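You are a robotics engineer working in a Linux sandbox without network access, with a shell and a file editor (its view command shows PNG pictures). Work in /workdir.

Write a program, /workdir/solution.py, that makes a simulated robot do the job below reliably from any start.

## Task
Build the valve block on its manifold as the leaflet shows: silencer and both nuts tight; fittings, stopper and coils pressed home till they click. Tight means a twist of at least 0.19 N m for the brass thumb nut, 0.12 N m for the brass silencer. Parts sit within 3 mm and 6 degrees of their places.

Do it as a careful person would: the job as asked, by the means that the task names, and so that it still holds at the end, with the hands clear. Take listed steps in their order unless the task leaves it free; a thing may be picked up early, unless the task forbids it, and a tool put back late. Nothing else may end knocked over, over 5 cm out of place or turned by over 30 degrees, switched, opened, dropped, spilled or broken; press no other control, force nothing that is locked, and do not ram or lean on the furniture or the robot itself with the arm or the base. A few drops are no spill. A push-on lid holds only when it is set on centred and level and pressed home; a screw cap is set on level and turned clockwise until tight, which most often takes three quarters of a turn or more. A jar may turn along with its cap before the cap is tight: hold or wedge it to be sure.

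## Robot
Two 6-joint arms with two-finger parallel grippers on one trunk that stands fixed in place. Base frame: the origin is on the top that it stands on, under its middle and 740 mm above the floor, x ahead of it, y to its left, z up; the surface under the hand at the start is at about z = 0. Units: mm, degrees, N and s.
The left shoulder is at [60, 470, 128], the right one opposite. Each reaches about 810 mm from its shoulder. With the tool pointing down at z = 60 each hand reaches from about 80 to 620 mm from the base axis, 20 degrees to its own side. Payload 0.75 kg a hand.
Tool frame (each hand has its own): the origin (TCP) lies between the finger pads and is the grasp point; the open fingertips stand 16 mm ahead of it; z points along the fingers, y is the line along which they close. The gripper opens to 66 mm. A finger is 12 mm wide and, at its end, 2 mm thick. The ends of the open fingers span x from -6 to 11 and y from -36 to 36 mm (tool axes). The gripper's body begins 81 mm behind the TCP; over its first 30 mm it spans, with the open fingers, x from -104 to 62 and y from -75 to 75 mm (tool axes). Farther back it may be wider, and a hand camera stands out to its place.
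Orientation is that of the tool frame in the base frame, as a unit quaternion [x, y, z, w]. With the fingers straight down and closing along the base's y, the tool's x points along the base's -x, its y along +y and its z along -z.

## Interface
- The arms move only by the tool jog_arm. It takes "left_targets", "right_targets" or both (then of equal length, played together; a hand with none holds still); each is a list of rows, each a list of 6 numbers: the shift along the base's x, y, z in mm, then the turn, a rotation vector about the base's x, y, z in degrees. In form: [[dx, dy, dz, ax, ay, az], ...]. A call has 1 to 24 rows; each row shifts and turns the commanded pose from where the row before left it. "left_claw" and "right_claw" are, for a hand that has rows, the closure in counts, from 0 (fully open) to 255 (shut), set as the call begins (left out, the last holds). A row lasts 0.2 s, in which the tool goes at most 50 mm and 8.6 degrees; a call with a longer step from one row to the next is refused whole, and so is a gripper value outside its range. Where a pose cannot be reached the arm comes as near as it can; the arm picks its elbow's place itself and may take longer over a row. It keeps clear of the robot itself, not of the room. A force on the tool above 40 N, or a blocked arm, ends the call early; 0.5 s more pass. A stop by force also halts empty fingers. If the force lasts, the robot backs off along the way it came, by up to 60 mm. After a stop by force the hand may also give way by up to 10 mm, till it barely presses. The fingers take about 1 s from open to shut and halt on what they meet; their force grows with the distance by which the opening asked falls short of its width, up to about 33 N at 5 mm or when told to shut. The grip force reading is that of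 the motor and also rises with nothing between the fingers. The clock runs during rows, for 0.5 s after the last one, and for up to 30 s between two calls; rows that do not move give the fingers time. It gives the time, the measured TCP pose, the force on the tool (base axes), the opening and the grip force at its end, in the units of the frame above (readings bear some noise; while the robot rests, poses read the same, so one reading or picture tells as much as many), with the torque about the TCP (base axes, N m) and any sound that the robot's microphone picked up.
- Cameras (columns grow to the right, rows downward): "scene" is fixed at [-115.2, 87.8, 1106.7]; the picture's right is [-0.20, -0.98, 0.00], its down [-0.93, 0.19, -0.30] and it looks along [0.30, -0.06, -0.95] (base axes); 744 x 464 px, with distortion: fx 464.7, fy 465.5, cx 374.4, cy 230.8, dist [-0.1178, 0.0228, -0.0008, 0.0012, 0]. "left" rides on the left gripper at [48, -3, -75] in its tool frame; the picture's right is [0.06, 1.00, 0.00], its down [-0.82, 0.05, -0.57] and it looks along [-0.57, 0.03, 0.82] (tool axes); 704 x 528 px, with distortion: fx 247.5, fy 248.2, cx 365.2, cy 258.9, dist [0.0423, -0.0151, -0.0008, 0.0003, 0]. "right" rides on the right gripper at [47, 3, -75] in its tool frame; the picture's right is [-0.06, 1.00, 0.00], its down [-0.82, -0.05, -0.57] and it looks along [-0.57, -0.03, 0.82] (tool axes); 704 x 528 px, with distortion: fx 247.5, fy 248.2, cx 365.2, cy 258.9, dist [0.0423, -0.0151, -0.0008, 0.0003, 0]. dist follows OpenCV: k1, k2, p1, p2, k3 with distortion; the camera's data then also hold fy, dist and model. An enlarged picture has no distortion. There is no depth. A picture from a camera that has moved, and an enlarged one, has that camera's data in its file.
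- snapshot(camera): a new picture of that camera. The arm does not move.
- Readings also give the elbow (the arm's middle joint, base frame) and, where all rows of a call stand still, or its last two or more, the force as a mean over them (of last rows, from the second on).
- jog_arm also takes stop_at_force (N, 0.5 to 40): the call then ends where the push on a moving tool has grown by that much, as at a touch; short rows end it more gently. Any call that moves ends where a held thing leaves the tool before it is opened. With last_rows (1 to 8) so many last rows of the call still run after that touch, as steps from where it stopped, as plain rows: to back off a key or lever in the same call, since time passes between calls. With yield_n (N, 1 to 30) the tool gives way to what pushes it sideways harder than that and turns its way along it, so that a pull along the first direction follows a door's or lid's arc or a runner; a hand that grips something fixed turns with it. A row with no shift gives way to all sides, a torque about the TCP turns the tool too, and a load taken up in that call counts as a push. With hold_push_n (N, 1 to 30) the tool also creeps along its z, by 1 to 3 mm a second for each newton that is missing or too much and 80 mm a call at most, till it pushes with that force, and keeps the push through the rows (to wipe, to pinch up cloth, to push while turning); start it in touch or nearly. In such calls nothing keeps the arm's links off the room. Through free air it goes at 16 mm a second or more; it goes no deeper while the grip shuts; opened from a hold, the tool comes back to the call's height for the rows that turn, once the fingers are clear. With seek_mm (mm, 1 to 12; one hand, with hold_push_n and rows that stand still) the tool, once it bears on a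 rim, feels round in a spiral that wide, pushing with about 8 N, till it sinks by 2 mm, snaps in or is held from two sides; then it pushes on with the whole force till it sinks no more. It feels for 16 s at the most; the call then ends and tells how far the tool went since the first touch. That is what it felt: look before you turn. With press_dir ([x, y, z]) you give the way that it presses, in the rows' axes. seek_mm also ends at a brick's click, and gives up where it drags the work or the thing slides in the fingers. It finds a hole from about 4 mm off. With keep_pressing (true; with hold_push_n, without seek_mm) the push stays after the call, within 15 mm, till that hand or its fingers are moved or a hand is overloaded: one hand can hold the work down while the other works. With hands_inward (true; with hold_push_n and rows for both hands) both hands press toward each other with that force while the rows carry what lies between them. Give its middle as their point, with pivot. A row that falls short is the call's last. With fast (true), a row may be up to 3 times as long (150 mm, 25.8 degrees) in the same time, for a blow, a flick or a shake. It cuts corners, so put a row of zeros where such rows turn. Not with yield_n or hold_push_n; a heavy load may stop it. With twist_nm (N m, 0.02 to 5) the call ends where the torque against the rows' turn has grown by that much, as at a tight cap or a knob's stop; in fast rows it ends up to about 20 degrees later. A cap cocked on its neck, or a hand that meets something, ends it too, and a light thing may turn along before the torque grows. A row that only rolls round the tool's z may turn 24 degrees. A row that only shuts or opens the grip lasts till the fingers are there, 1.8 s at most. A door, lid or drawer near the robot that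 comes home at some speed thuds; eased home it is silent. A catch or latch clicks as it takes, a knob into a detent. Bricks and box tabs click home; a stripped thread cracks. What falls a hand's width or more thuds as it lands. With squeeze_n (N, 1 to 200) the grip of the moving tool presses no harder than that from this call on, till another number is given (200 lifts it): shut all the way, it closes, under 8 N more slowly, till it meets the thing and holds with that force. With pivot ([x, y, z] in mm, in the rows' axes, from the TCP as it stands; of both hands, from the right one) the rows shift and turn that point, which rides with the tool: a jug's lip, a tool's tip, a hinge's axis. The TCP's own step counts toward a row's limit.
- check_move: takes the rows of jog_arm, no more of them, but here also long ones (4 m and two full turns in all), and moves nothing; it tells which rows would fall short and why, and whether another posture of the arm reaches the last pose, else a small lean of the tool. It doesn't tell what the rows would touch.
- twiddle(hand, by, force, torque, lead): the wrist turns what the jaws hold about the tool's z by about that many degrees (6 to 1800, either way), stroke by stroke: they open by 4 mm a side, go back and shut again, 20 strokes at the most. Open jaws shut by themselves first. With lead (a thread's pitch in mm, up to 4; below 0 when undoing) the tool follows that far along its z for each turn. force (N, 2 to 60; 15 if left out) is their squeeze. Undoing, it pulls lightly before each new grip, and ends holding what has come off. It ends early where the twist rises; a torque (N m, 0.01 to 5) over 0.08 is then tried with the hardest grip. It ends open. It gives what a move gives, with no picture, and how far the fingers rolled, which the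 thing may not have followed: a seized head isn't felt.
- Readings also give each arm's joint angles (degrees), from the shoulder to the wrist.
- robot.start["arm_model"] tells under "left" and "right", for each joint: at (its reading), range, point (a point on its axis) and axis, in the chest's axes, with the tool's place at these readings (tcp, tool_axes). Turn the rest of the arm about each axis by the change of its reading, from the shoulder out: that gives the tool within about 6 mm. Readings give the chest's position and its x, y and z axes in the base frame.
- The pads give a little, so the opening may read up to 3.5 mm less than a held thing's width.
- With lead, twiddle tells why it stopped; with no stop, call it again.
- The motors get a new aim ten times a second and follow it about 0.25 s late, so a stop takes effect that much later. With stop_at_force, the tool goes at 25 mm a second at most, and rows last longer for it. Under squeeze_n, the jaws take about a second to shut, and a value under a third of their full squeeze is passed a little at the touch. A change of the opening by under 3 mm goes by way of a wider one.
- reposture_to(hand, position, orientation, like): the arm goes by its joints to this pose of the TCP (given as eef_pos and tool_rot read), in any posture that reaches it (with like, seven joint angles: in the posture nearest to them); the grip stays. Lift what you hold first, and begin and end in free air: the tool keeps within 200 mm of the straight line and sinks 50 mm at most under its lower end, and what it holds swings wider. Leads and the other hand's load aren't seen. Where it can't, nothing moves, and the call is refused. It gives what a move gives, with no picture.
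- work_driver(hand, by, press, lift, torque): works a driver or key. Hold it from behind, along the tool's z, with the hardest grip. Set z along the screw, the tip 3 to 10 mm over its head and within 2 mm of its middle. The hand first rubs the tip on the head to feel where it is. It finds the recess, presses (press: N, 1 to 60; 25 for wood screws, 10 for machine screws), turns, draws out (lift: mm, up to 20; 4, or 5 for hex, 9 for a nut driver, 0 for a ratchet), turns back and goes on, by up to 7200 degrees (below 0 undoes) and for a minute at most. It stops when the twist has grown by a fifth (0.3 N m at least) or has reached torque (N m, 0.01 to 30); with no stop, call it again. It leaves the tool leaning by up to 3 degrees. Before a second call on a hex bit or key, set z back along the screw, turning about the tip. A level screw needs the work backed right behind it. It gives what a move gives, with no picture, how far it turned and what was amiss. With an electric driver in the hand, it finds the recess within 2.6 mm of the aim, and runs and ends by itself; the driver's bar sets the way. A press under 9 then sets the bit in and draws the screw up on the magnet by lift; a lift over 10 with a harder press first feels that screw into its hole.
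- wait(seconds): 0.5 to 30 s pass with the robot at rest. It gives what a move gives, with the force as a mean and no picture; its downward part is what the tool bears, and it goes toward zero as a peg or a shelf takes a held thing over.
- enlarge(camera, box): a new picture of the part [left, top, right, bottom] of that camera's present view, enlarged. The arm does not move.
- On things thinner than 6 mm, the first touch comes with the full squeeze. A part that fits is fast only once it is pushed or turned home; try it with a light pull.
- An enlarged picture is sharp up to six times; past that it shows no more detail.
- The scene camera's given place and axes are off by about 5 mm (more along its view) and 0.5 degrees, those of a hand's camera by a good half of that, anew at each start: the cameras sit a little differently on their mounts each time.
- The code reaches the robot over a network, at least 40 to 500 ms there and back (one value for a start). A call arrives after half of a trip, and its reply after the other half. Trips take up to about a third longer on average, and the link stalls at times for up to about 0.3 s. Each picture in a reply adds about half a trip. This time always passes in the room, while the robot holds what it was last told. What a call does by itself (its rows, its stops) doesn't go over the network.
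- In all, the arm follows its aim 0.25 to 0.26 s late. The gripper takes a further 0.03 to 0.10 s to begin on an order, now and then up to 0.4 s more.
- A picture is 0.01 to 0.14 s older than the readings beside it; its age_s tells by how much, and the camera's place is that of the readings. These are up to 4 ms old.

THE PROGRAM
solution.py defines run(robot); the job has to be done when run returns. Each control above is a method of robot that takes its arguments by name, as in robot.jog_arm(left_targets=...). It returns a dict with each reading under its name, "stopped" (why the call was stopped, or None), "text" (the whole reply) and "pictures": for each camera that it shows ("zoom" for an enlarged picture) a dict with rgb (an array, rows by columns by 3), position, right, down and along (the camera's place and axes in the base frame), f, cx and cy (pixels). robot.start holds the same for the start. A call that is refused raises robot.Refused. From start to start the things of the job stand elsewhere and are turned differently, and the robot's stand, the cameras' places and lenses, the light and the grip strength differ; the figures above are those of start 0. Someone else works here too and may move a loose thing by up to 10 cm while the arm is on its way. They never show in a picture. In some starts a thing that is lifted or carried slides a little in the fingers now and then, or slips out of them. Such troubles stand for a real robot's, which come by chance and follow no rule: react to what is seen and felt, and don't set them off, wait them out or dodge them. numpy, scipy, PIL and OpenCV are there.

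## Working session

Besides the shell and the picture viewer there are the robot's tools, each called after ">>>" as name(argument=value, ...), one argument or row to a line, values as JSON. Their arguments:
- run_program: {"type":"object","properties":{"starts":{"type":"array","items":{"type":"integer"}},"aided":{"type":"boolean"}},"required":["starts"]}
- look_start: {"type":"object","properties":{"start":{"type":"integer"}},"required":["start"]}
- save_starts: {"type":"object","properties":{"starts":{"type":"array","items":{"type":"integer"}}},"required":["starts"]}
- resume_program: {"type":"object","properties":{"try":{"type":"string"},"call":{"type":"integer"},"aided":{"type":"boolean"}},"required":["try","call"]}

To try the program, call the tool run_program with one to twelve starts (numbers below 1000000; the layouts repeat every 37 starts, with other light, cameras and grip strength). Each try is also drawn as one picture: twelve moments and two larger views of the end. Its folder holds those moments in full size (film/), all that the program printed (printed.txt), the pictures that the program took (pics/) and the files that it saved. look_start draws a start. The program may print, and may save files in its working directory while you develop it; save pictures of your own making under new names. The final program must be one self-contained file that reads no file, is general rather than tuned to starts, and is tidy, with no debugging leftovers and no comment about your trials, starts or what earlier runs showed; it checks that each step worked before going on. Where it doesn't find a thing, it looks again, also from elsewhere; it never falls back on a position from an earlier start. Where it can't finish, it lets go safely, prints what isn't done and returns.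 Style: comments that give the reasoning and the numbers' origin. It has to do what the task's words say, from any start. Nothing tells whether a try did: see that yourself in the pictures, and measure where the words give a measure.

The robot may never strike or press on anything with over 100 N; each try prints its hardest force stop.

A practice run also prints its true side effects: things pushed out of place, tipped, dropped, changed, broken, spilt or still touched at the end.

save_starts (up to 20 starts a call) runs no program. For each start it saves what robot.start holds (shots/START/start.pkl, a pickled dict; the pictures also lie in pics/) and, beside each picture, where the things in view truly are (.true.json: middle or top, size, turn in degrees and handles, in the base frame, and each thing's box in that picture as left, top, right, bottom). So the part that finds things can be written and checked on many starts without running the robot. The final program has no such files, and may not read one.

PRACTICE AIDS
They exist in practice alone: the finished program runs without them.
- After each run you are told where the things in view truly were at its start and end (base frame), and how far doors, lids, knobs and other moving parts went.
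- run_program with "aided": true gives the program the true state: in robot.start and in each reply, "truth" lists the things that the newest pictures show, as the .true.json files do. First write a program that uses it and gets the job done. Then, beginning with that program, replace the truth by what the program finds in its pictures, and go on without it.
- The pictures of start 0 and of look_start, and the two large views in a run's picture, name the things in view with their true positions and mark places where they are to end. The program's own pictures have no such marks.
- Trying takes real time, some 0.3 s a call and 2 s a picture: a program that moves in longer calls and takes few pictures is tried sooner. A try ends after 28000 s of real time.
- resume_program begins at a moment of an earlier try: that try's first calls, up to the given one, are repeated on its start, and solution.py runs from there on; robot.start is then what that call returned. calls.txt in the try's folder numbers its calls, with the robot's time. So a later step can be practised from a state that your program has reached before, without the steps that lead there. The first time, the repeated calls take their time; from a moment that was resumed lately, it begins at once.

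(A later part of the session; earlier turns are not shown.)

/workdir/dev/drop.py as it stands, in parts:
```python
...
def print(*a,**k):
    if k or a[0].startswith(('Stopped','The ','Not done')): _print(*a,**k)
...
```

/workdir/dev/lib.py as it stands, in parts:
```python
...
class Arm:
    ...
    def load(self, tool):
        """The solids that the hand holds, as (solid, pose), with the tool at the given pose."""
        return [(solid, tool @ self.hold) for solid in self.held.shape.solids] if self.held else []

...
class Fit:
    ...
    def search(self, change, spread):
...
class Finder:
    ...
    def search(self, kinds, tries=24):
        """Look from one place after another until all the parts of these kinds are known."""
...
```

>>> run_program(
  starts=[246,247,248,249,250,251,252,253,254,255,256,273],
  aided=false,
)

```text
start 246: the program ran to its end; ended at 1442 s after 963 calls; force stops 0; side effects: none; picture: runs/051_start246/film.png
truly, at the start (base frame, mm): orange seal plate middle [254.0, 100.0, 4.0], turned 31.0 degrees; orange seal plate middle [356.0, 215.0, 4.0], turned 169.0 degrees; orange seal plate middle [330.0, 365.0, 4.0], turned -107.0 degrees; orange seal plate middle [234.0, 459.0, 4.0], turned 108.0 degrees; blue valve middle [418.0, 149.0, 23.0], turned -4.0 degrees; green valve middle [507.0, 111.0, 23.0], turned 34.0 degrees; yellow valve middle [475.0, 421.0, 23.0], turned 82.0 degrees; white blanking block middle [143.0, 71.0, 14.0], turned -110.0 degrees; clamping strap middle [495.0, 275.0, 5.0], turned -96.0 degrees; black coil middle [115.0, -80.0, 13.0], turned 45.0 degrees; black coil middle [472.0, -444.0, 13.0], turned -52.0 degrees; black coil middle [361.0, -276.0, 13.0], turned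 -106.0 degrees; brass thumb nut middle [471.0, -223.0, 9.0], turned -104.0 degrees; brass thumb nut middle [332.0, -213.0, 9.0], turned -125.0 degrees; blue air fitting middle [475.0, -117.0, 16.0], turned 139.0 degrees; blue air fitting middle [410.0, -249.0, 16.0], turned -37.0 degrees
truly, at the end (base frame, mm): orange seal plate middle [361.0, 1.0, 30.0], turned 90.0 degrees; orange seal plate middle [361.0, -41.0, 30.0], turned -91.0 degrees; orange seal plate middle [361.0, 43.0, 30.0], turned -91.0 degrees; orange seal plate middle [361.0, -83.0, 30.0], turned -90.0 degrees; blue valve middle [361.0, 44.0, 57.0], turned -90.0 degrees; green valve middle [361.0, 1.0, 57.0], turned -90.0 degrees; yellow valve middle [361.0, -41.0, 57.0], turned -90.0 degrees; white blanking block middle [361.0, -83.0, 48.0], turned -90.0 degrees; clamping strap middle [348.0, -19.0, 67.0], turned -90.0 degrees; black coil middle [377.0, 44.0, 75.0], turned 105.0 degrees; black coil middle [377.0, 1.0, 75.0], turned -51.0 degrees; black coil middle [377.0, -41.0, 75.0], turned -137.0 degrees; brass thumb nut middle [349.0, 80.0, 81.0], turned -98.0 degrees; blue air fitting middle [313.0, -41.0, 32.0], turned 157.0 degrees; blue air fitting middle [313.0, 43.0, 32.0], turned 8.0 degrees; blue air fitting middle [313.0, 1.0, 32.0], turned -156.0 degrees
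silencer - tight: the fingers slipped on it at 0.35 N m
fitting 1 - clicked home
fitting 2 - clicked home
fitting 3 - clicked home
stopper - clicked home
seal 1 - in its place
seal 2 - in its place
seal 3 - in its place
seal 4 - in its place
blue valve - in its place
green valve - in its place
yellow valve - in its place
blanking block - in its place
strap - in its place
left nut - tight: the fingers slipped on it at 0.30 N m
right nut - tight: the fingers slipped on it at 0.32 N m
coil 1 - clicked home
coil 2 - clicked home
coil 3 - clicked home
The valve block is built.

start 247: the program ran to its end; ended at 1446 s after 974 calls; force stops 0; side effects: none; picture: runs/051_start247/film.png
truly, at the start (base frame, mm): orange seal plate middle [261.0, 264.0, 4.0], turned 70.0 degrees; orange seal plate middle [258.0, 20.0, 4.0], turned -117.0 degrees; orange seal plate middle [211.0, 97.0, 4.0], turned -175.0 degrees; orange seal plate middle [289.0, 101.0, 4.0], turned -86.0 degrees; blue valve middle [226.0, -110.0, 23.0], turned 92.0 degrees; green valve middle [118.0, 71.0, 23.0], turned -74.0 degrees; yellow valve middle [135.0, -63.0, 23.0], turned -67.0 degrees; white blanking block middle [93.0, 204.0, 14.0], turned 156.0 degrees; clamping strap middle [415.0, 159.0, 5.0], turned 129.0 degrees; black coil middle [350.0, -322.0, 13.0], turned -53.0 degrees; black coil middle [475.0, -106.0, 13.0], turned 139.0 degrees; black coil middle [122.0, -258.0, 13.0], turned 178.0 degrees; brass thumb nut middle [233.0, -226.0, 9.0], turned -85.0 degrees; brass thumb nut middle [461.0, -25.0, 9.0], turned 101.0 degrees; blue air fitting middle [479.0, -223.0, 16.0], turned -68.0 degrees; blue air fitting middle [325.0, -506.0, 16.0], turned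 93.0 degrees
truly, at the end (base frame, mm): orange seal plate middle [361.0, -141.0, 30.0], turned -90.0 degrees; orange seal plate middle [361.0, -99.0, 30.0], turned 91.0 degrees; orange seal plate middle [361.0, -57.0, 30.0], turned -90.0 degrees; orange seal plate middle [361.0, -183.0, 30.0], turned 91.0 degrees; blue valve middle [361.0, -57.0, 57.0], turned -90.0 degrees; green valve middle [361.0, -99.0, 57.0], turned -90.0 degrees; yellow valve middle [361.0, -141.0, 57.0], turned -90.0 degrees; white blanking block middle [361.0, -183.0, 48.0], turned -90.0 degrees; clamping strap middle [349.0, -121.0, 67.0], turned 90.0 degrees; black coil middle [377.0, -99.0, 75.0], turned -99.0 degrees; black coil middle [377.0, -141.0, 75.0], turned 93.0 degrees; black coil middle [377.0, -57.0, 75.0], turned -92.0 degrees; brass thumb nut middle [349.0, -20.0, 81.0], turned 112.0 degrees; brass thumb nut middle [349.0, -220.0, 81.0], turned 68.0 degrees; blue air fitting middle [313.0, -99.0, 32.0], turned -60.0 degrees; blue air fitting middle [313.0, -141.0, 32.0], turned 155.0 degrees
silencer - tight: the fingers slipped on it at 0.31 N m
fitting 1 - clicked home
fitting 2 - clicked home
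fitting 3 - clicked home
stopper - clicked home
seal 1 - in its place
seal 2 - in its place
seal 3 - in its place
seal 4 - in its place
blue valve - in its place
green valve - in its place
yellow valve - in its place
blanking block - in its place
strap - in its place
left nut - tight: the fingers slipped on it at 0.35 N m
right nut - tight: the fingers slipped on it at 0.34 N m
coil 1 - clicked home
coil 2 - clicked home
coil 3 - clicked home
The valve block is built.

start 248: the program ran to its end; ended at 1929 s after 1326 calls; force stops 0; side effects: none; picture: runs/051_start248/film.png
truly, at the start (base frame, mm): orange seal plate middle [411.0, 187.0, 4.0], turned 99.0 degrees; orange seal plate middle [435.0, 286.0, 4.0], turned 29.0 degrees; orange seal plate middle [100.0, 175.0, 4.0], turned 17.0 degrees; orange seal plate middle [160.0, 258.0, 4.0], turned -169.0 degrees; blue valve middle [269.0, 205.0, 23.0], turned 22.0 degrees; green valve middle [378.0, 358.0, 23.0], turned -85.0 degrees; yellow valve middle [247.0, 308.0, 23.0], turned 108.0 degrees; white blanking block middle [120.0, 73.0, 14.0], turned -65.0 degrees; clamping strap middle [474.0, 438.0, 5.0], turned -20.0 degrees; black coil middle [107.0, -188.0, 13.0], turned -155.0 degrees; black coil middle [318.0, -172.0, 13.0], turned -51.0 degrees; black coil middle [358.0, -82.0, 13.0], turned -139.0 degrees; brass thumb nut middle [378.0, -224.0, 9.0], turned 30.0 degrees; brass thumb nut middle [77.0, -325.0, 9.0], turned -62.0 degrees; blue air fitting middle [423.0, -163.0, 16.0], turned 27.0 degrees; blue air fitting middle [315.0, -124.0, 16.0], turned 63.0 degrees
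truly, at the end (base frame, mm): orange seal plate middle [311.0, 9.0, 30.0], turned -89.0 degrees; orange seal plate middle [311.0, -33.0, 30.0], turned 90.0 degrees; orange seal plate middle [311.0, 93.0, 30.0], turned 90.0 degrees; orange seal plate middle [311.0, 51.0, 30.0], turned -90.0 degrees; blue valve middle [311.0, 94.0, 57.0], turned -90.0 degrees; green valve middle [311.0, 51.0, 57.0], turned -91.0 degrees; yellow valve middle [311.0, 9.0, 57.0], turned -90.0 degrees; white blanking block middle [311.0, -33.0, 48.0], turned -90.0 degrees; clamping strap middle [298.0, 31.0, 67.0], turned -90.0 degrees; black coil middle [327.0, 94.0, 75.0], turned 120.0 degrees; black coil middle [327.0, 9.0, 75.0], turned 87.0 degrees; black coil middle [327.0, 51.0, 75.0], turned 86.0 degrees; brass thumb nut middle [299.0, 130.0, 81.0], turned 15.0 degrees; brass thumb nut middle [299.0, -70.0, 81.0], turned -125.0 degrees; blue air fitting middle [263.0, 93.0, 32.0], turned 51.0 degrees; blue air fitting middle [263.0, 9.0, 32.0], turned 100.0 degrees
Trying the stopper again: the stopper is gone from its place.
Trying the coil 1 again: the coil slipped out of the fingers.
silencer - tight: the fingers slipped on it at 0.24 N m
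fitting 1 - clicked home
fitting 2 - clicked home
fitting 3 - clicked home
stopper - clicked home
seal 1 - in its place
seal 2 - in its place
seal 3 - in its place
seal 4 - in its place
blue valve - in its place
green valve - in its place
yellow valve - in its place
blanking block - in its place
strap - in its place
left nut - tight: the fingers slipped on it at 0.27 N m
right nut - tight: the fingers slipped on it at 0.24 N m
coil 1 - clicked home
coil 2 - clicked home
coil 3 - clicked home
The valve block is built.

start 249: the program ran to its end; ended at 1580 s after 1121 calls; force stops 0; side effects: none; picture: runs/051_start249/film.png
truly, at the start (base frame, mm): orange seal plate middle [398.0, 219.0, 4.0], turned -12.0 degrees; orange seal plate middle [232.0, 170.0, 4.0], turned 118.0 degrees; orange seal plate middle [245.0, 370.0, 4.0], turned -82.0 degrees; orange seal plate middle [111.0, 36.0, 4.0], turned -90.0 degrees; blue valve middle [83.0, 326.0, 23.0], turned 53.0 degrees; green valve middle [223.0, -87.0, 23.0], turned 80.0 degrees; yellow valve middle [373.0, 340.0, 23.0], turned 94.0 degrees; white blanking block middle [457.0, -28.0, 14.0], turned -5.0 degrees; clamping strap middle [521.0, 390.0, 5.0], turned 57.0 degrees; black coil middle [119.0, -147.0, 13.0], turned 12.0 degrees; black coil middle [111.0, -295.0, 13.0], turned 49.0 degrees; black coil middle [505.0, -322.0, 13.0], turned -164.0 degrees; brass thumb nut middle [359.0, -193.0, 9.0], turned 69.0 degrees; brass thumb nut middle [452.0, -158.0, 9.0], turned -114.0 degrees; blue air fitting middle [341.0, -397.0, 16.0], turned -97.0 degrees; blue air fitting middle [450.0, 31.0, 16.0], turned -106.0 degrees
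truly, at the end (base frame, mm): orange seal plate middle [361.0, 1.0, 30.0], turned 89.0 degrees; orange seal plate middle [361.0, -83.0, 30.0], turned -90.0 degrees; orange seal plate middle [361.0, 43.0, 30.0], turned -90.0 degrees; orange seal plate middle [361.0, -41.0, 30.0], turned -90.0 degrees; blue valve middle [361.0, 43.0, 57.0], turned -89.0 degrees; green valve middle [361.0, 1.0, 57.0], turned -90.0 degrees; yellow valve middle [361.0, -41.0, 57.0], turned -90.0 degrees; white blanking block middle [361.0, -83.0, 48.0], turned 90.0 degrees; clamping strap middle [348.0, -20.0, 67.0], turned -90.0 degrees; black coil middle [377.0, 43.0, 75.0], turned -64.0 degrees; black coil middle [377.0, 1.0, 75.0], turned -27.0 degrees; black coil middle [377.0, -41.0, 75.0], turned -138.0 degrees; brass thumb nut middle [349.0, 80.0, 81.0], turned 83.0 degrees; brass thumb nut middle [349.0, -120.0, 81.0], turned -171.0 degrees; blue air fitting middle [313.0, 43.0, 32.0], turned -37.0 degrees; blue air fitting middle [313.0, -41.0, 32.0], turned -142.0 degrees
Trying the yellow valve again: the yellow valve does not lie as it seemed to.
silencer - tight: the fingers slipped on it at 0.31 N m
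fitting 1 - clicked home
fitting 2 - clicked home
fitting 3 - clicked home
stopper - clicked home
seal 1 - in its place
seal 2 - in its place
seal 3 - in its place
seal 4 - in its place
blue valve - in its place
green valve - in its place
yellow valve - in its place
blanking block - in its place
strap - in its place
left nut - tight: the fingers slipped on it at 0.29 N m
right nut - tight: the fingers slipped on it at 0.30 N m
coil 1 - clicked home
coil 2 - clicked home
coil 3 - clicked home
The valve block is built.

start 250: the program ran to its end; ended at 1318 s after 1001 calls; force stops 0; side effects: none; picture: runs/051_start250/film.png
truly, at the start (base frame, mm): orange seal plate middle [504.0, 299.0, 4.0], turned 169.0 degrees; orange seal plate middle [137.0, 54.0, 4.0], turned 49.0 degrees; orange seal plate middle [332.0, 202.0, 4.0], turned 155.0 degrees; orange seal plate middle [73.0, 280.0, 4.0], turned -22.0 degrees; blue valve middle [239.0, 249.0, 23.0], turned -102.0 degrees; green valve middle [279.0, 332.0, 23.0], turned 81.0 degrees; yellow valve middle [116.0, 144.0, 23.0], turned -21.0 degrees; white blanking block middle [433.0, -32.0, 14.0], turned 106.0 degrees; clamping strap middle [417.0, 288.0, 5.0], turned -90.0 degrees; black coil middle [141.0, -264.0, 13.0], turned 9.0 degrees; black coil middle [402.0, -114.0, 13.0], turned 91.0 degrees; black coil middle [342.0, -267.0, 13.0], turned -174.0 degrees; brass thumb nut middle [419.0, 93.0, 9.0], turned 16.0 degrees; brass thumb nut middle [295.0, -351.0, 9.0], turned -119.0 degrees; blue air fitting middle [290.0, -417.0, 16.0], turned -169.0 degrees; blue air fitting middle [386.0, -160.0, 16.0], turned -46.0 degrees
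truly, at the end (base frame, mm): orange seal plate middle [311.0, -33.0, 30.0], turned 90.0 degrees; orange seal plate middle [311.0, 52.0, 30.0], turned 90.0 degrees; orange seal plate middle [300.0, 9.0, 30.0], turned -89.0 degrees; orange seal plate middle [311.0, 93.0, 30.0], turned 89.0 degrees; blue valve middle [311.0, 93.0, 57.0], turned -89.0 degrees; green valve middle [311.0, 51.0, 57.0], turned -90.0 degrees; yellow valve middle [311.0, 9.0, 57.0], turned -90.0 degrees; white blanking block middle [311.0, -33.0, 48.0], turned 90.0 degrees; clamping strap middle [298.0, 31.0, 67.0], turned -90.0 degrees; black coil middle [327.0, 9.0, 75.0], turned -51.0 degrees; black coil middle [327.0, 52.0, 75.0], turned 58.0 degrees; black coil middle [327.0, 93.0, 75.0], turned -67.0 degrees; brass thumb nut middle [299.0, 130.0, 81.0], turned -34.0 degrees; brass thumb nut middle [299.0, -70.0, 81.0], turned -121.0 degrees; blue air fitting middle [263.0, 51.0, 32.0], turned -108.0 degrees; blue air fitting middle [263.0, 93.0, 32.0], turned -41.0 degrees
Trying the seal 3 again: the seal is gone from its place.
silencer - tight: the fingers slipped on it at 0.44 N m
fitting 1 - clicked home
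fitting 2 - clicked home
fitting 3 - clicked home
stopper - clicked home
seal 1 - in its place
seal 2 - in its place
seal 3 - in its place
seal 4 - in its place
blue valve - in its place
green valve - in its place
yellow valve - in its place
blanking block - in its place
strap - in its place
left nut - tight: the fingers slipped on it at 0.40 N m
right nut - tight: the fingers slipped on it at 0.42 N m
coil 1 - clicked home
coil 2 - clicked home
coil 3 - clicked home
The valve block is built.

start 251: the program ran to its end; ended at 1578 s after 1049 calls; force stops 0; side effects: none; picture: runs/051_start251/film.png
truly, at the start (base frame, mm): orange seal plate middle [241.0, 246.0, 4.0], turned 158.0 degrees; orange seal plate middle [108.0, 5.0, 4.0], turned 4.0 degrees; orange seal plate middle [353.0, 241.0, 4.0], turned -60.0 degrees; orange seal plate middle [198.0, -148.0, 4.0], turned 155.0 degrees; blue valve middle [77.0, 136.0, 23.0], turned -157.0 degrees; green valve middle [445.0, -78.0, 23.0], turned -121.0 degrees; yellow valve middle [201.0, -13.0, 23.0], turned 31.0 degrees; white blanking block middle [333.0, 166.0, 14.0], turned -59.0 degrees; clamping strap middle [464.0, 186.0, 5.0], turned -112.0 degrees; black coil middle [515.0, -137.0, 13.0], turned -91.0 degrees; black coil middle [362.0, -549.0, 13.0], turned 0.0 degrees; black coil middle [534.0, -427.0, 13.0], turned -10.0 degrees; brass thumb nut middle [458.0, -141.0, 9.0], turned -26.0 degrees; brass thumb nut middle [401.0, -277.0, 9.0], turned -19.0 degrees; blue air fitting middle [400.0, -491.0, 16.0], turned 157.0 degrees; blue air fitting middle [375.0, -388.0, 16.0], turned 97.0 degrees
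truly, at the end (base frame, mm): orange seal plate middle [361.0, -99.0, 30.0], turned 90.0 degrees; orange seal plate middle [361.0, -183.0, 30.0], turned 90.0 degrees; orange seal plate middle [361.0, -141.0, 30.0], turned 90.0 degrees; orange seal plate middle [361.0, -57.0, 30.0], turned 90.0 degrees; blue valve middle [361.0, -57.0, 57.0], turned -90.0 degrees; green valve middle [361.0, -99.0, 57.0], turned -90.0 degrees; yellow valve middle [361.0, -141.0, 57.0], turned -90.0 degrees; white blanking block middle [361.0, -183.0, 48.0], turned -90.0 degrees; clamping strap middle [348.0, -121.0, 67.0], turned -90.0 degrees; black coil middle [377.0, -141.0, 75.0], turned 106.0 degrees; black coil middle [377.0, -99.0, 75.0], turned 16.0 degrees; black coil middle [377.0, -57.0, 75.0], turned 156.0 degrees; brass thumb nut middle [349.0, -220.0, 81.0], turned -61.0 degrees; brass thumb nut middle [349.0, -20.0, 81.0], turned 9.0 degrees; blue air fitting middle [313.0, -99.0, 32.0], turned -157.0 degrees; blue air fitting middle [313.0, -57.0, 32.0], turned 152.0 degrees
silencer - tight: the fingers slipped on it at 0.34 N m
fitting 1 - clicked home
fitting 2 - clicked home
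fitting 3 - clicked home
stopper - clicked home
seal 1 - in its place
seal 2 - in its place
seal 3 - in its place
seal 4 - in its place
blue valve - in its place
green valve - in its place
yellow valve - in its place
blanking block - in its place
strap - in its place
left nut - tight: the fingers slipped on it at 0.35 N m
right nut - tight: the fingers slipped on it at 0.37 N m
coil 1 - clicked home
coil 2 - clicked home
coil 3 - clicked home
The valve block is built.

start 252: the program ran to its end; ended at 1634 s after 978 calls; force stops 0; side effects: none; picture: runs/051_start252/film.png
truly, at the start (base frame, mm): orange seal plate middle [137.0, 101.0, 4.0], turned -119.0 degrees; orange seal plate middle [355.0, -33.0, 4.0], turned -3.0 degrees; orange seal plate middle [262.0, 166.0, 4.0], turned -52.0 degrees; orange seal plate middle [96.0, 280.0, 4.0], turned -97.0 degrees; blue valve middle [188.0, 202.0, 23.0], turned 110.0 degrees; green valve middle [104.0, 161.0, 23.0], turned -73.0 degrees; yellow valve middle [-6.0, 122.0, 23.0], turned -17.0 degrees; white blanking block middle [529.0, 212.0, 14.0], turned -54.0 degrees; clamping strap middle [359.0, 243.0, 5.0], turned 101.0 degrees; black coil middle [184.0, -65.0, 13.0], turned 71.0 degrees; black coil middle [305.0, -189.0, 13.0], turned 175.0 degrees; brass thumb nut middle [4.0, -253.0, 9.0], turned 106.0 degrees; blue air fitting middle [408.0, -102.0, 16.0], turned -101.0 degrees; blue air fitting middle [277.0, -386.0, 16.0], turned -84.0 degrees; blue air fitting middle [394.0, -264.0, 16.0], turned 102.0 degrees; red stopper middle [298.0, -273.0, 14.0], turned -22.0 degrees
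truly, at the end (base frame, mm): orange seal plate middle [261.0, 43.0, 30.0], turned -90.0 degrees; orange seal plate middle [261.0, 2.0, 30.0], turned -90.0 degrees; orange seal plate middle [261.0, -41.0, 30.0], turned 89.0 degrees; orange seal plate middle [261.0, -83.0, 30.0], turned -90.0 degrees; blue valve middle [260.0, 43.0, 57.0], turned -90.0 degrees; green valve middle [261.0, 1.0, 57.0], turned -90.0 degrees; yellow valve middle [261.0, -41.0, 57.0], turned -91.0 degrees; white blanking block middle [261.0, -83.0, 48.0], turned -90.0 degrees; clamping strap middle [248.0, -19.0, 67.0], turned 90.0 degrees; black coil middle [277.0, -41.0, 75.0], turned 74.0 degrees; black coil middle [277.0, 1.0, 75.0], turned 87.0 degrees; black coil middle [276.0, 43.0, 75.0], turned 179.0 degrees; brass thumb nut middle [249.0, 80.0, 81.0], turned 44.0 degrees; brass thumb nut middle [249.0, -120.0, 81.0], turned 33.0 degrees; blue air fitting middle [213.0, -41.0, 32.0], turned -117.0 degrees; blue air fitting middle [213.0, 1.0, 32.0], turned -28.0 degrees
Trying the seal 3 again: the seal is gone from its place.
Trying the seal 3 again: the seal does not lie as it seemed to.
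silencer - tight: the fingers slipped on it at 0.37 N m
fitting 1 - clicked home
fitting 2 - clicked home
fitting 3 - clicked home
stopper - clicked home
seal 1 - in its place
seal 2 - in its place
seal 3 - in its place
seal 4 - in its place
blue valve - in its place
green valve - in its place
yellow valve - in its place
blanking block - in its place
strap - in its place
left nut - tight: the fingers slipped on it at 0.42 N m
right nut - tight: the fingers slipped on it at 0.42 N m
coil 1 - clicked home
coil 2 - clicked home
coil 3 - clicked home
The valve block is built.

start 253: the program ran to its end; ended at 1857 s after 1239 calls; force stops 0; side effects: none; picture: runs/051_start253/film.png
truly, at the start (base frame, mm): orange seal plate middle [170.0, -284.0, 4.0], turned 5.0 degrees; orange seal plate middle [85.0, 97.0, 4.0], turned -165.0 degrees; orange seal plate middle [373.0, -8.0, 4.0], turned -154.0 degrees; orange seal plate middle [235.0, 269.0, 4.0], turned -90.0 degrees; blue valve middle [140.0, 277.0, 23.0], turned -168.0 degrees; green valve middle [138.0, 10.0, 23.0], turned 106.0 degrees; yellow valve middle [23.0, 242.0, 23.0], turned 11.0 degrees; white blanking block middle [254.0, 146.0, 14.0], turned -124.0 degrees; clamping strap middle [422.0, 240.0, 5.0], turned -154.0 degrees; black coil middle [385.0, -230.0, 13.0], turned -77.0 degrees; black coil middle [401.0, -171.0, 13.0], turned 147.0 degrees; black coil middle [298.0, -581.0, 13.0], turned -21.0 degrees; brass thumb nut middle [22.0, -263.0, 9.0], turned 65.0 degrees; blue air fitting middle [359.0, -149.0, 16.0], turned 160.0 degrees; blue air fitting middle [298.0, -387.0, 8.0], turned 93.0 degrees; blue air fitting middle [355.0, -326.0, 16.0], turned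 43.0 degrees
truly, at the end (base frame, mm): orange seal plate middle [261.0, -57.0, 30.0], turned 90.0 degrees; orange seal plate middle [261.0, -141.0, 30.0], turned 90.0 degrees; orange seal plate middle [261.0, -99.0, 30.0], turned 90.0 degrees; orange seal plate middle [261.0, -183.0, 30.0], turned -89.0 degrees; blue valve middle [261.0, -57.0, 57.0], turned -90.0 degrees; green valve middle [261.0, -99.0, 57.0], turned -90.0 degrees; yellow valve middle [261.0, -141.0, 57.0], turned -91.0 degrees; white blanking block middle [261.0, -183.0, 48.0], turned -90.0 degrees; clamping strap middle [249.0, -121.0, 67.0], turned 90.0 degrees; black coil middle [277.0, -99.0, 75.0], turned -168.0 degrees; black coil middle [277.0, -141.0, 75.0], turned -5.0 degrees; black coil middle [277.0, -57.0, 75.0], turned 175.0 degrees; brass thumb nut middle [249.0, -20.0, 81.0], turned 136.0 degrees; brass thumb nut middle [249.0, -220.0, 81.0], turned -45.0 degrees; blue air fitting middle [213.0, -57.0, 32.0], turned -172.0 degrees; red stopper middle [213.0, -183.0, 30.0], turned 48.0 degrees
silencer - tight: the fingers slipped on it at 0.28 N m
fitting 1 - clicked home
fitting 2 - clicked home
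fitting 3 - clicked home
stopper - clicked home
seal 1 - in its place
seal 2 - in its place
seal 3 - in its place
seal 4 - in its place
blue valve - in its place
green valve - in its place
yellow valve - in its place
blanking block - in its place
strap - in its place
left nut - tight: the fingers slipped on it at 0.29 N m
right nut - tight: the fingers slipped on it at 0.30 N m
coil 1 - clicked home
coil 2 - clicked home
coil 3 - clicked home
The valve block is built.

start 254: the program ran to its end; ended at 1612 s after 1106 calls; force stops 0; side effects: none; picture: runs/051_start254/film.png
truly, at the start (base frame, mm): orange seal plate middle [454.0, 78.0, 4.0], turned 49.0 degrees; orange seal plate middle [410.0, 151.0, 4.0], turned 91.0 degrees; orange seal plate middle [391.0, 271.0, 4.0], turned 46.0 degrees; orange seal plate middle [339.0, 456.0, 4.0], turned -154.0 degrees; blue valve middle [172.0, -65.0, 23.0], turned 117.0 degrees; green valve middle [164.0, 173.0, 23.0], turned -55.0 degrees; yellow valve middle [188.0, 81.0, 23.0], turned 83.0 degrees; white blanking block middle [496.0, -58.0, 14.0], turned -25.0 degrees; clamping strap middle [497.0, 274.0, 5.0], turned -95.0 degrees; black coil middle [201.0, -416.0, 13.0], turned -44.0 degrees; black coil middle [456.0, -158.0, 13.0], turned 66.0 degrees; black coil middle [466.0, -256.0, 13.0], turned -77.0 degrees; brass thumb nut middle [438.0, -85.0, 9.0], turned -177.0 degrees; brass thumb nut middle [412.0, -194.0, 9.0], turned 85.0 degrees; blue air fitting middle [125.0, -118.0, 16.0], turned -49.0 degrees; blue air fitting middle [521.0, -388.0, 16.0], turned 152.0 degrees
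truly, at the end (base frame, mm): orange seal plate middle [361.0, -41.0, 30.0], turned 89.0 degrees; orange seal plate middle [361.0, 1.0, 30.0], turned 90.0 degrees; orange seal plate middle [361.0, 43.0, 30.0], turned 91.0 degrees; orange seal plate middle [361.0, -83.0, 30.0], turned 90.0 degrees; blue valve middle [361.0, 43.0, 57.0], turned -89.0 degrees; green valve middle [361.0, 1.0, 57.0], turned -91.0 degrees; yellow valve middle [361.0, -41.0, 57.0], turned -90.0 degrees; white blanking block middle [361.0, -83.0, 48.0], turned 90.0 degrees; clamping strap middle [348.0, -19.0, 67.0], turned -90.0 degrees; black coil middle [377.0, -41.0, 75.0], turned -61.0 degrees; black coil middle [377.0, 1.0, 75.0], turned 17.0 degrees; black coil middle [377.0, 43.0, 75.0], turned 23.0 degrees; brass thumb nut middle [349.0, -120.0, 81.0], turned -177.0 degrees; blue air fitting middle [313.0, -41.0, 32.0], turned -65.0 degrees; blue air fitting middle [313.0, 1.0, 32.0], turned -148.0 degrees; blue air fitting middle [313.0, 43.0, 32.0], turned 7.0 degrees
silencer - tight: the fingers slipped on it at 0.25 N m
fitting 1 - clicked home
fitting 2 - clicked home
fitting 3 - clicked home
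stopper - clicked home
seal 1 - in its place
seal 2 - in its place
seal 3 - in its place
seal 4 - in its place
blue valve - in its place
green valve - in its place
yellow valve - in its place
blanking block - in its place
strap - in its place
left nut - tight: the fingers slipped on it at 0.28 N m
right nut - tight: the fingers slipped on it at 0.27 N m
coil 1 - clicked home
coil 2 - clicked home
coil 3 - clicked home
The valve block is built.

start 255: the program ran to its end; ended at 1524 s after 968 calls; force stops 0; side effects: none; picture: runs/051_start255/film.png
truly, at the start (base frame, mm): orange seal plate middle [455.0, 40.0, 4.0], turned -169.0 degrees; orange seal plate middle [347.0, 231.0, 4.0], turned -2.0 degrees; orange seal plate middle [269.0, 286.0, 4.0], turned 37.0 degrees; orange seal plate middle [102.0, 284.0, 4.0], turned 166.0 degrees; blue valve middle [415.0, 173.0, 23.0], turned 14.0 degrees; green valve middle [209.0, 121.0, 23.0], turned 153.0 degrees; yellow valve middle [109.0, 55.0, 23.0], turned 60.0 degrees; white blanking block middle [98.0, 158.0, 14.0], turned -146.0 degrees; clamping strap middle [426.0, 341.0, 5.0], turned -17.0 degrees; black coil middle [467.0, -361.0, 13.0], turned -28.0 degrees; black coil middle [205.0, 37.0, 13.0], turned 135.0 degrees; black coil middle [427.0, -315.0, 13.0], turned 40.0 degrees; brass thumb nut middle [412.0, -54.0, 9.0], turned -143.0 degrees; brass thumb nut middle [457.0, -113.0, 9.0], turned -1.0 degrees; blue air fitting middle [288.0, -152.0, 16.0], turned 54.0 degrees; blue air fitting middle [110.0, -279.0, 16.0], turned -172.0 degrees
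truly, at the end (base frame, mm): orange seal plate middle [311.0, -33.0, 30.0], turned -91.0 degrees; orange seal plate middle [311.0, 51.0, 30.0], turned 90.0 degrees; orange seal plate middle [311.0, 93.0, 30.0], turned 89.0 degrees; orange seal plate middle [311.0, 9.0, 30.0], turned -90.0 degrees; blue valve middle [311.0, 93.0, 57.0], turned -90.0 degrees; green valve middle [311.0, 51.0, 57.0], turned -91.0 degrees; yellow valve middle [311.0, 9.0, 57.0], turned -90.0 degrees; white blanking block middle [311.0, -33.0, 48.0], turned -91.0 degrees; clamping strap middle [298.0, 31.0, 67.0], turned -90.0 degrees; black coil middle [327.0, 51.0, 75.0], turned -29.0 degrees; black coil middle [327.0, 93.0, 75.0], turned -150.0 degrees; black coil middle [327.0, 9.0, 75.0], turned 24.0 degrees; brass thumb nut middle [299.0, 130.0, 81.0], turned 161.0 degrees; brass thumb nut middle [299.0, -70.0, 81.0], turned -122.0 degrees; blue air fitting middle [263.0, 93.0, 32.0], turned -173.0 degrees; blue air fitting middle [263.0, 51.0, 32.0], turned 69.0 degrees
silencer - tight: the fingers slipped on it at 0.36 N m
fitting 1 - clicked home
fitting 2 - clicked home
fitting 3 - clicked home
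stopper - clicked home
seal 1 - in its place
seal 2 - in its place
seal 3 - in its place
seal 4 - in its place
blue valve - in its place
green valve - in its place
yellow valve - in its place
blanking block - in its place
strap - in its place
left nut - tight: the fingers slipped on it at 0.42 N m
right nut - tight: the fingers slipped on it at 0.38 N m
coil 1 - clicked home
coil 2 - clicked home
coil 3 - clicked home
The valve block is built.

start 256: the program ran to its end; ended at 1494 s after 1029 calls; force stops 0; side effects: none; picture: runs/051_start256/film.png
truly, at the start (base frame, mm): orange seal plate middle [132.0, 52.0, 4.0], turned -16.0 degrees; orange seal plate middle [436.0, 209.0, 4.0], turned 9.0 degrees; orange seal plate middle [203.0, 326.0, 4.0], turned 30.0 degrees; orange seal plate middle [475.0, 400.0, 4.0], turned 24.0 degrees; blue valve middle [523.0, 212.0, 23.0], turned -48.0 degrees; green valve middle [461.0, 91.0, 23.0], turned 164.0 degrees; yellow valve middle [210.0, 20.0, 23.0], turned 75.0 degrees; white blanking block middle [135.0, 321.0, 14.0], turned 147.0 degrees; clamping strap middle [247.0, 246.0, 5.0], turned -171.0 degrees; black coil middle [474.0, -432.0, 13.0], turned -83.0 degrees; black coil middle [414.0, -334.0, 13.0], turned 160.0 degrees; black coil middle [461.0, -118.0, 13.0], turned -60.0 degrees; brass thumb nut middle [398.0, -242.0, 9.0], turned 94.0 degrees; brass thumb nut middle [190.0, -243.0, 9.0], turned -75.0 degrees; blue air fitting middle [331.0, -427.0, 16.0], turned -177.0 degrees; blue air fitting middle [161.0, -288.0, 16.0], turned -81.0 degrees
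truly, at the end (base frame, mm): orange seal plate middle [361.0, 1.0, 30.0], turned 90.0 degrees; orange seal plate middle [361.0, -41.0, 30.0], turned 90.0 degrees; orange seal plate middle [361.0, 43.0, 30.0], turned 90.0 degrees; orange seal plate middle [361.0, -83.0, 30.0], turned -90.0 degrees; blue valve middle [361.0, 43.0, 57.0], turned -89.0 degrees; green valve middle [361.0, 1.0, 57.0], turned -91.0 degrees; yellow valve middle [361.0, -41.0, 57.0], turned -90.0 degrees; white blanking block middle [361.0, -83.0, 48.0], turned -90.0 degrees; clamping strap middle [348.0, -19.0, 67.0], turned 90.0 degrees; black coil middle [377.0, 43.0, 75.0], turned 55.0 degrees; black coil middle [377.0, 1.0, 75.0], turned 131.0 degrees; black coil middle [377.0, -41.0, 75.0], turned -108.0 degrees; brass thumb nut middle [349.0, 80.0, 81.0], turned 122.0 degrees; brass thumb nut middle [349.0, -120.0, 81.0], turned -124.0 degrees; blue air fitting middle [313.0, 1.0, 32.0], turned -126.0 degrees; blue air fitting middle [313.0, -41.0, 32.0], turned -66.0 degrees
Trying the coil 2 again: the coil is gone from its place.
silencer - tight: the fingers slipped on it at 0.37 N m
fitting 1 - clicked home
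fitting 2 - clicked home
fitting 3 - clicked home
stopper - clicked home
seal 1 - in its place
seal 2 - in its place
seal 3 - in its place
seal 4 - in its place
blue valve - in its place
green valve - in its place
yellow valve - in its place
blanking block - in its place
strap - in its place
left nut - tight: the fingers slipped on it at 0.36 N m
right nut - tight: the fingers slipped on it at 0.44 N m
coil 1 - clicked home
coil 2 - clicked home
coil 3 - clicked home
The valve block is built.

start 273: the program ran to its end; ended at 1477 s after 1134 calls; force stops 0; side effects: none; picture: runs/051_start273/film.png
truly, at the start (base frame, mm): orange seal plate middle [289.0, 251.0, 4.0], turned 26.0 degrees; orange seal plate middle [-35.0, 160.0, 4.0], turned -10.0 degrees; orange seal plate middle [433.0, 429.0, 4.0], turned 9.0 degrees; orange seal plate middle [175.0, 320.0, 4.0], turned -89.0 degrees; blue valve middle [89.0, 142.0, 23.0], turned -19.0 degrees; green valve middle [184.0, 419.0, 23.0], turned -33.0 degrees; yellow valve middle [276.0, 477.0, 23.0], turned 179.0 degrees; white blanking block middle [288.0, 326.0, 14.0], turned 145.0 degrees; clamping strap middle [364.0, 258.0, 5.0], turned 101.0 degrees; black coil middle [154.0, 153.0, 13.0], turned -125.0 degrees; black coil middle [6.0, -93.0, 13.0], turned -171.0 degrees; black coil middle [357.0, -95.0, 13.0], turned -35.0 degrees; brass thumb nut middle [341.0, -330.0, 9.0], turned -88.0 degrees; brass thumb nut middle [336.0, 17.0, 9.0], turned -31.0 degrees; blue air fitting middle [158.0, 201.0, 16.0], turned -23.0 degrees; blue air fitting middle [235.0, -144.0, 16.0], turned -85.0 degrees
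truly, at the end (base frame, mm): orange seal plate middle [261.0, 59.0, 30.0], turned 89.0 degrees; orange seal plate middle [261.0, 17.0, 30.0], turned -90.0 degrees; orange seal plate middle [261.0, 101.0, 30.0], turned 89.0 degrees; orange seal plate middle [261.0, 143.0, 30.0], turned -90.0 degrees; blue valve middle [260.0, 143.0, 57.0], turned -90.0 degrees; green valve middle [260.0, 101.0, 57.0], turned -90.0 degrees; yellow valve middle [261.0, 59.0, 57.0], turned -91.0 degrees; white blanking block middle [261.0, 17.0, 48.0], turned 89.0 degrees; clamping strap middle [248.0, 81.0, 67.0], turned 90.0 degrees; black coil middle [276.0, 144.0, 75.0], turned -124.0 degrees; black coil middle [277.0, 59.0, 75.0], turned 67.0 degrees; black coil middle [276.0, 101.0, 75.0], turned 38.0 degrees; brass thumb nut middle [249.0, -20.0, 81.0], turned -77.0 degrees; brass thumb nut middle [249.0, 180.0, 81.0], turned -81.0 degrees; blue air fitting middle [213.0, 143.0, 32.0], turned -43.0 degrees; blue air fitting middle [213.0, 101.0, 32.0], turned -71.0 degrees
silencer - tight: the fingers slipped on it at 0.35 N m
fitting 1 - clicked home
fitting 2 - clicked home
fitting 3 - clicked home
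stopper - clicked home
seal 1 - in its place
seal 2 - in its place
seal 3 - in its place
seal 4 - in its place
blue valve - in its place
green valve - in its place
yellow valve - in its place
blanking block - in its place
strap - in its place
left nut - tight: the fingers slipped on it at 0.40 N m
right nut - tight: the fingers slipped on it at 0.38 N m
coil 1 - clicked home
coil 2 - clicked home
coil 3 - clicked home
The valve block is built.
```

```bash
cd /workdir && python3 - <<'E'
import glob,json,re,numpy as np
d='runs/051_start250/pics'
fs=sorted(glob.glob(d+'/*.json'),key=lambda f:int(re.search(r'pics/(\d+)_',f).group(1)))
for f in fs:
    j=json.load(open(f)); n=int(re.search(r'pics/(\d+)_',f).group(1))
    if 330<n<560 and 'position' in j:
        p=np.array(j['position']); print(f.split('/')[-1],p,np.round(j['along'],2),round(j['f']))
E
grep -n -E "snapshot|enlarge" runs/051_start250/calls.txt | awk -F: '$1>320&&$1<540' | cut -d: -f2 | tr '\n' ';'
```

```text
331_zoom.json [ 245.8 -424.5  155. ] [ 0.53  0.13 -0.83] 675
341_zoom.json [253.8   2.8 165.4] [ 0.13  0.54 -0.83] 549
346_zoom.json [255.5   1.5 130.1] [ 0.13  0.52 -0.84] 774
353_zoom.json [256.2   1.8 172.2] [ 0.12  0.51 -0.85] 598
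358_right.json [ 194.4 -406.7  154.7] [ 0.53  0.13 -0.84] 248
359_zoom.json [ 194.4 -406.7  154.7] [ 0.53  0.13 -0.84] 670
367_zoom.json [254.4 -41.8 161.7] [ 0.14  0.54 -0.83] 567
374_zoom.json [254.4 -41.5 126.7] [ 0.14  0.53 -0.84] 783
380_zoom.json [253.8 -43.  167.8] [ 0.13  0.52 -0.85] 598
382_right.json [186.6 -94.7 152.8] [ 0.14  0.53 -0.84] 248
383_zoom.json [186.7 -94.6 152.7] [ 0.14  0.53 -0.84] 680
390_zoom.json [254.  -84.  159.1] [ 0.14  0.53 -0.84] 604
396_zoom.json [255.7 -82.7 127.1] [ 0.12  0.53 -0.84] 865
402_zoom.json [256.2 -81.3 165.4] [ 0.12  0.53 -0.84] 565
429_left.json [ 78.5 300.6 139.4] [-0.18 -0.46 -0.87] 248
430_zoom.json [ 78.5 300.6 139.4] [-0.18 -0.46 -0.87] 460
438_zoom.json [287.1  94.9 163.6] [ 0.49 -0.   -0.87] 480
445_zoom.json [287.7  90.4 121.8] [ 0.51  0.02 -0.86] 459
451_zoom.json [288.   89.4 163. ] [ 0.5   0.02 -0.86] 532
456_left.json [ 96.3  83.2 137.3] [ 0.43 -0.38 -0.82] 248
457_zoom.json [ 96.3  83.2 137.3] [ 0.43 -0.38 -0.82] 433
465_zoom.json [261.7  51.2 158.4] [ 0.57  0.   -0.82] 583
474_zoom.json [262.   49.9 120.3] [ 0.57  0.01 -0.82] 604
479_zoom.json [261.5  50.  162.6] [ 0.56  0.01 -0.83] 665
482_left.json [350.6 247.6 137.9] [-0.23 -0.53 -0.82] 248
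487_left.json [351.  291.9 136.3] [-0.22 -0.54 -0.82] 248
488_zoom.json [351.  291.9 136.3] [-0.22 -0.54 -0.82] 449
495_zoom.json [261.6   7.3 159.9] [ 0.57 -0.01 -0.82] 586
501_zoom.json [263.    6.  116.7] [ 0.58  0.03 -0.82] 569
506_zoom.json [262.5   4.7 157.5] [ 0.57  0.03 -0.82] 611
508_zoom.json [287.4  46.7 172.6] [ 0.34 -0.62 -0.71] 550
512_left.json [432.9 313.1 123.2] [ 0.75 -0.13 -0.64] 248
513_zoom.json [432.9 313.1 123.2] [ 0.75 -0.13 -0.64] 524
520_zoom.json [306.3  35.4 144.5] [-0.   -0.77 -0.64] 559
528_zoom.json [309.   40.5 101.6] [ 0.01 -0.81 -0.59] 582
533_zoom.json [308.5  40.7 139.8] [ 0.01 -0.8  -0.6 ] 598
535_left.json [246.5 296.3 150.3] [-0.11 -0.59 -0.8 ] 248
536_zoom.json [246.4 296.3 150.3] [-0.11 -0.59 -0.8 ] 434
542_zoom.json [308.  138.9 172. ] [ 0.   -0.58 -0.82] 419
548_zoom.json [309.2 143.9 138.1] [ 0.   -0.62 -0.79] 422
553_zoom.json [309.8 143.2 179.8] [-0.   -0.62 -0.79] 657
555_left.json [229.9 337.2 148.2] [ 0.57 -0.09 -0.82] 248
556_zoom.json [229.9 337.2 148.2] [ 0.57 -0.09 -0.82] 454
328 426.4 s enlarge;334 433.8 s enlarge;340 440.6 s enlarge;342 443.6 s snapshot;343 444.0 s enlarge;349 452.0 s enlarge;355 459.3 s enlarge;361 466.3 s enlarge;387 477.6 s snapshot;388 477.8 s enlarge;396 489.3 s enlarge;403 498.9 s enlarge;408 504.1 s enlarge;413 508.0 s snapshot;414 508.2 s enlarge;422 517.7 s enlarge;430 529.3 s enlarge;435 534.5 s enlarge;438 541.2 s snapshot;443 546.8 s snapshot;444 547.4 s enlarge;450 559.1 s enlarge;456 567.5 s enlarge;461 572.5 s enlarge;463 576.4 s enlarge;467 581.6 s snapshot;468 581.7 s enlarge;474 593.5 s enlarge;482 605.2 s enlarge;487 610.4 s enlarge;489 614.2 s snapshot;490 614.4 s enlarge;496 624.5 s enlarge;501 630.8 s enlarge;506 635.5 s enlarge;508 640.0 s snapshot;509 640.2 s enlarge;516 653.6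 s enlarge;522 661.7 s enlarge;527 666.8 s enlarge;529 671.3 s snapshot;530 671.5 s enlarge;536 681.5 s enlarge;
```

```bash
cd /workdir; ls; cmp solution.py bak/final_051.py && echo same; ls runs/051_start250/pics | sed -n '1,400p' | grep -E '^(4[6-9]|5[0-6])' | grep png; cat runs/051_start250/printed.txt
```

```text
bak
dev
pics
runs
shots
solution.py
src
start0
tools
same
465_zoom.png
474_zoom.png
479_zoom.png
482_left.png
487_left.png
488_zoom.png
495_zoom.png
501_zoom.png
506_zoom.png
508_zoom.png
512_left.png
513_zoom.png
520_zoom.png
528_zoom.png
533_zoom.png
535_left.png
536_zoom.png
542_zoom.png
548_zoom.png
553_zoom.png
555_left.png
556_zoom.png
563_zoom.png
Trying the seal 3 again: the seal is gone from its place.
silencer - tight: the fingers slipped on it at 0.44 N m
fitting 1 - clicked home
fitting 2 - clicked home
fitting 3 - clicked home
stopper - clicked home
seal 1 - in its place
seal 2 - in its place
seal 3 - in its place
seal 4 - in its place
blue valve - in its place
green valve - in its place
yellow valve - in its place
blanking block - in its place
strap - in its place
left nut - tight: the fingers slipped on it at 0.40 N m
right nut - tight: the fingers slipped on it at 0.42 N m
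coil 1 - clicked home
coil 2 - clicked home
coil 3 - clicked home
The valve block is built.
```

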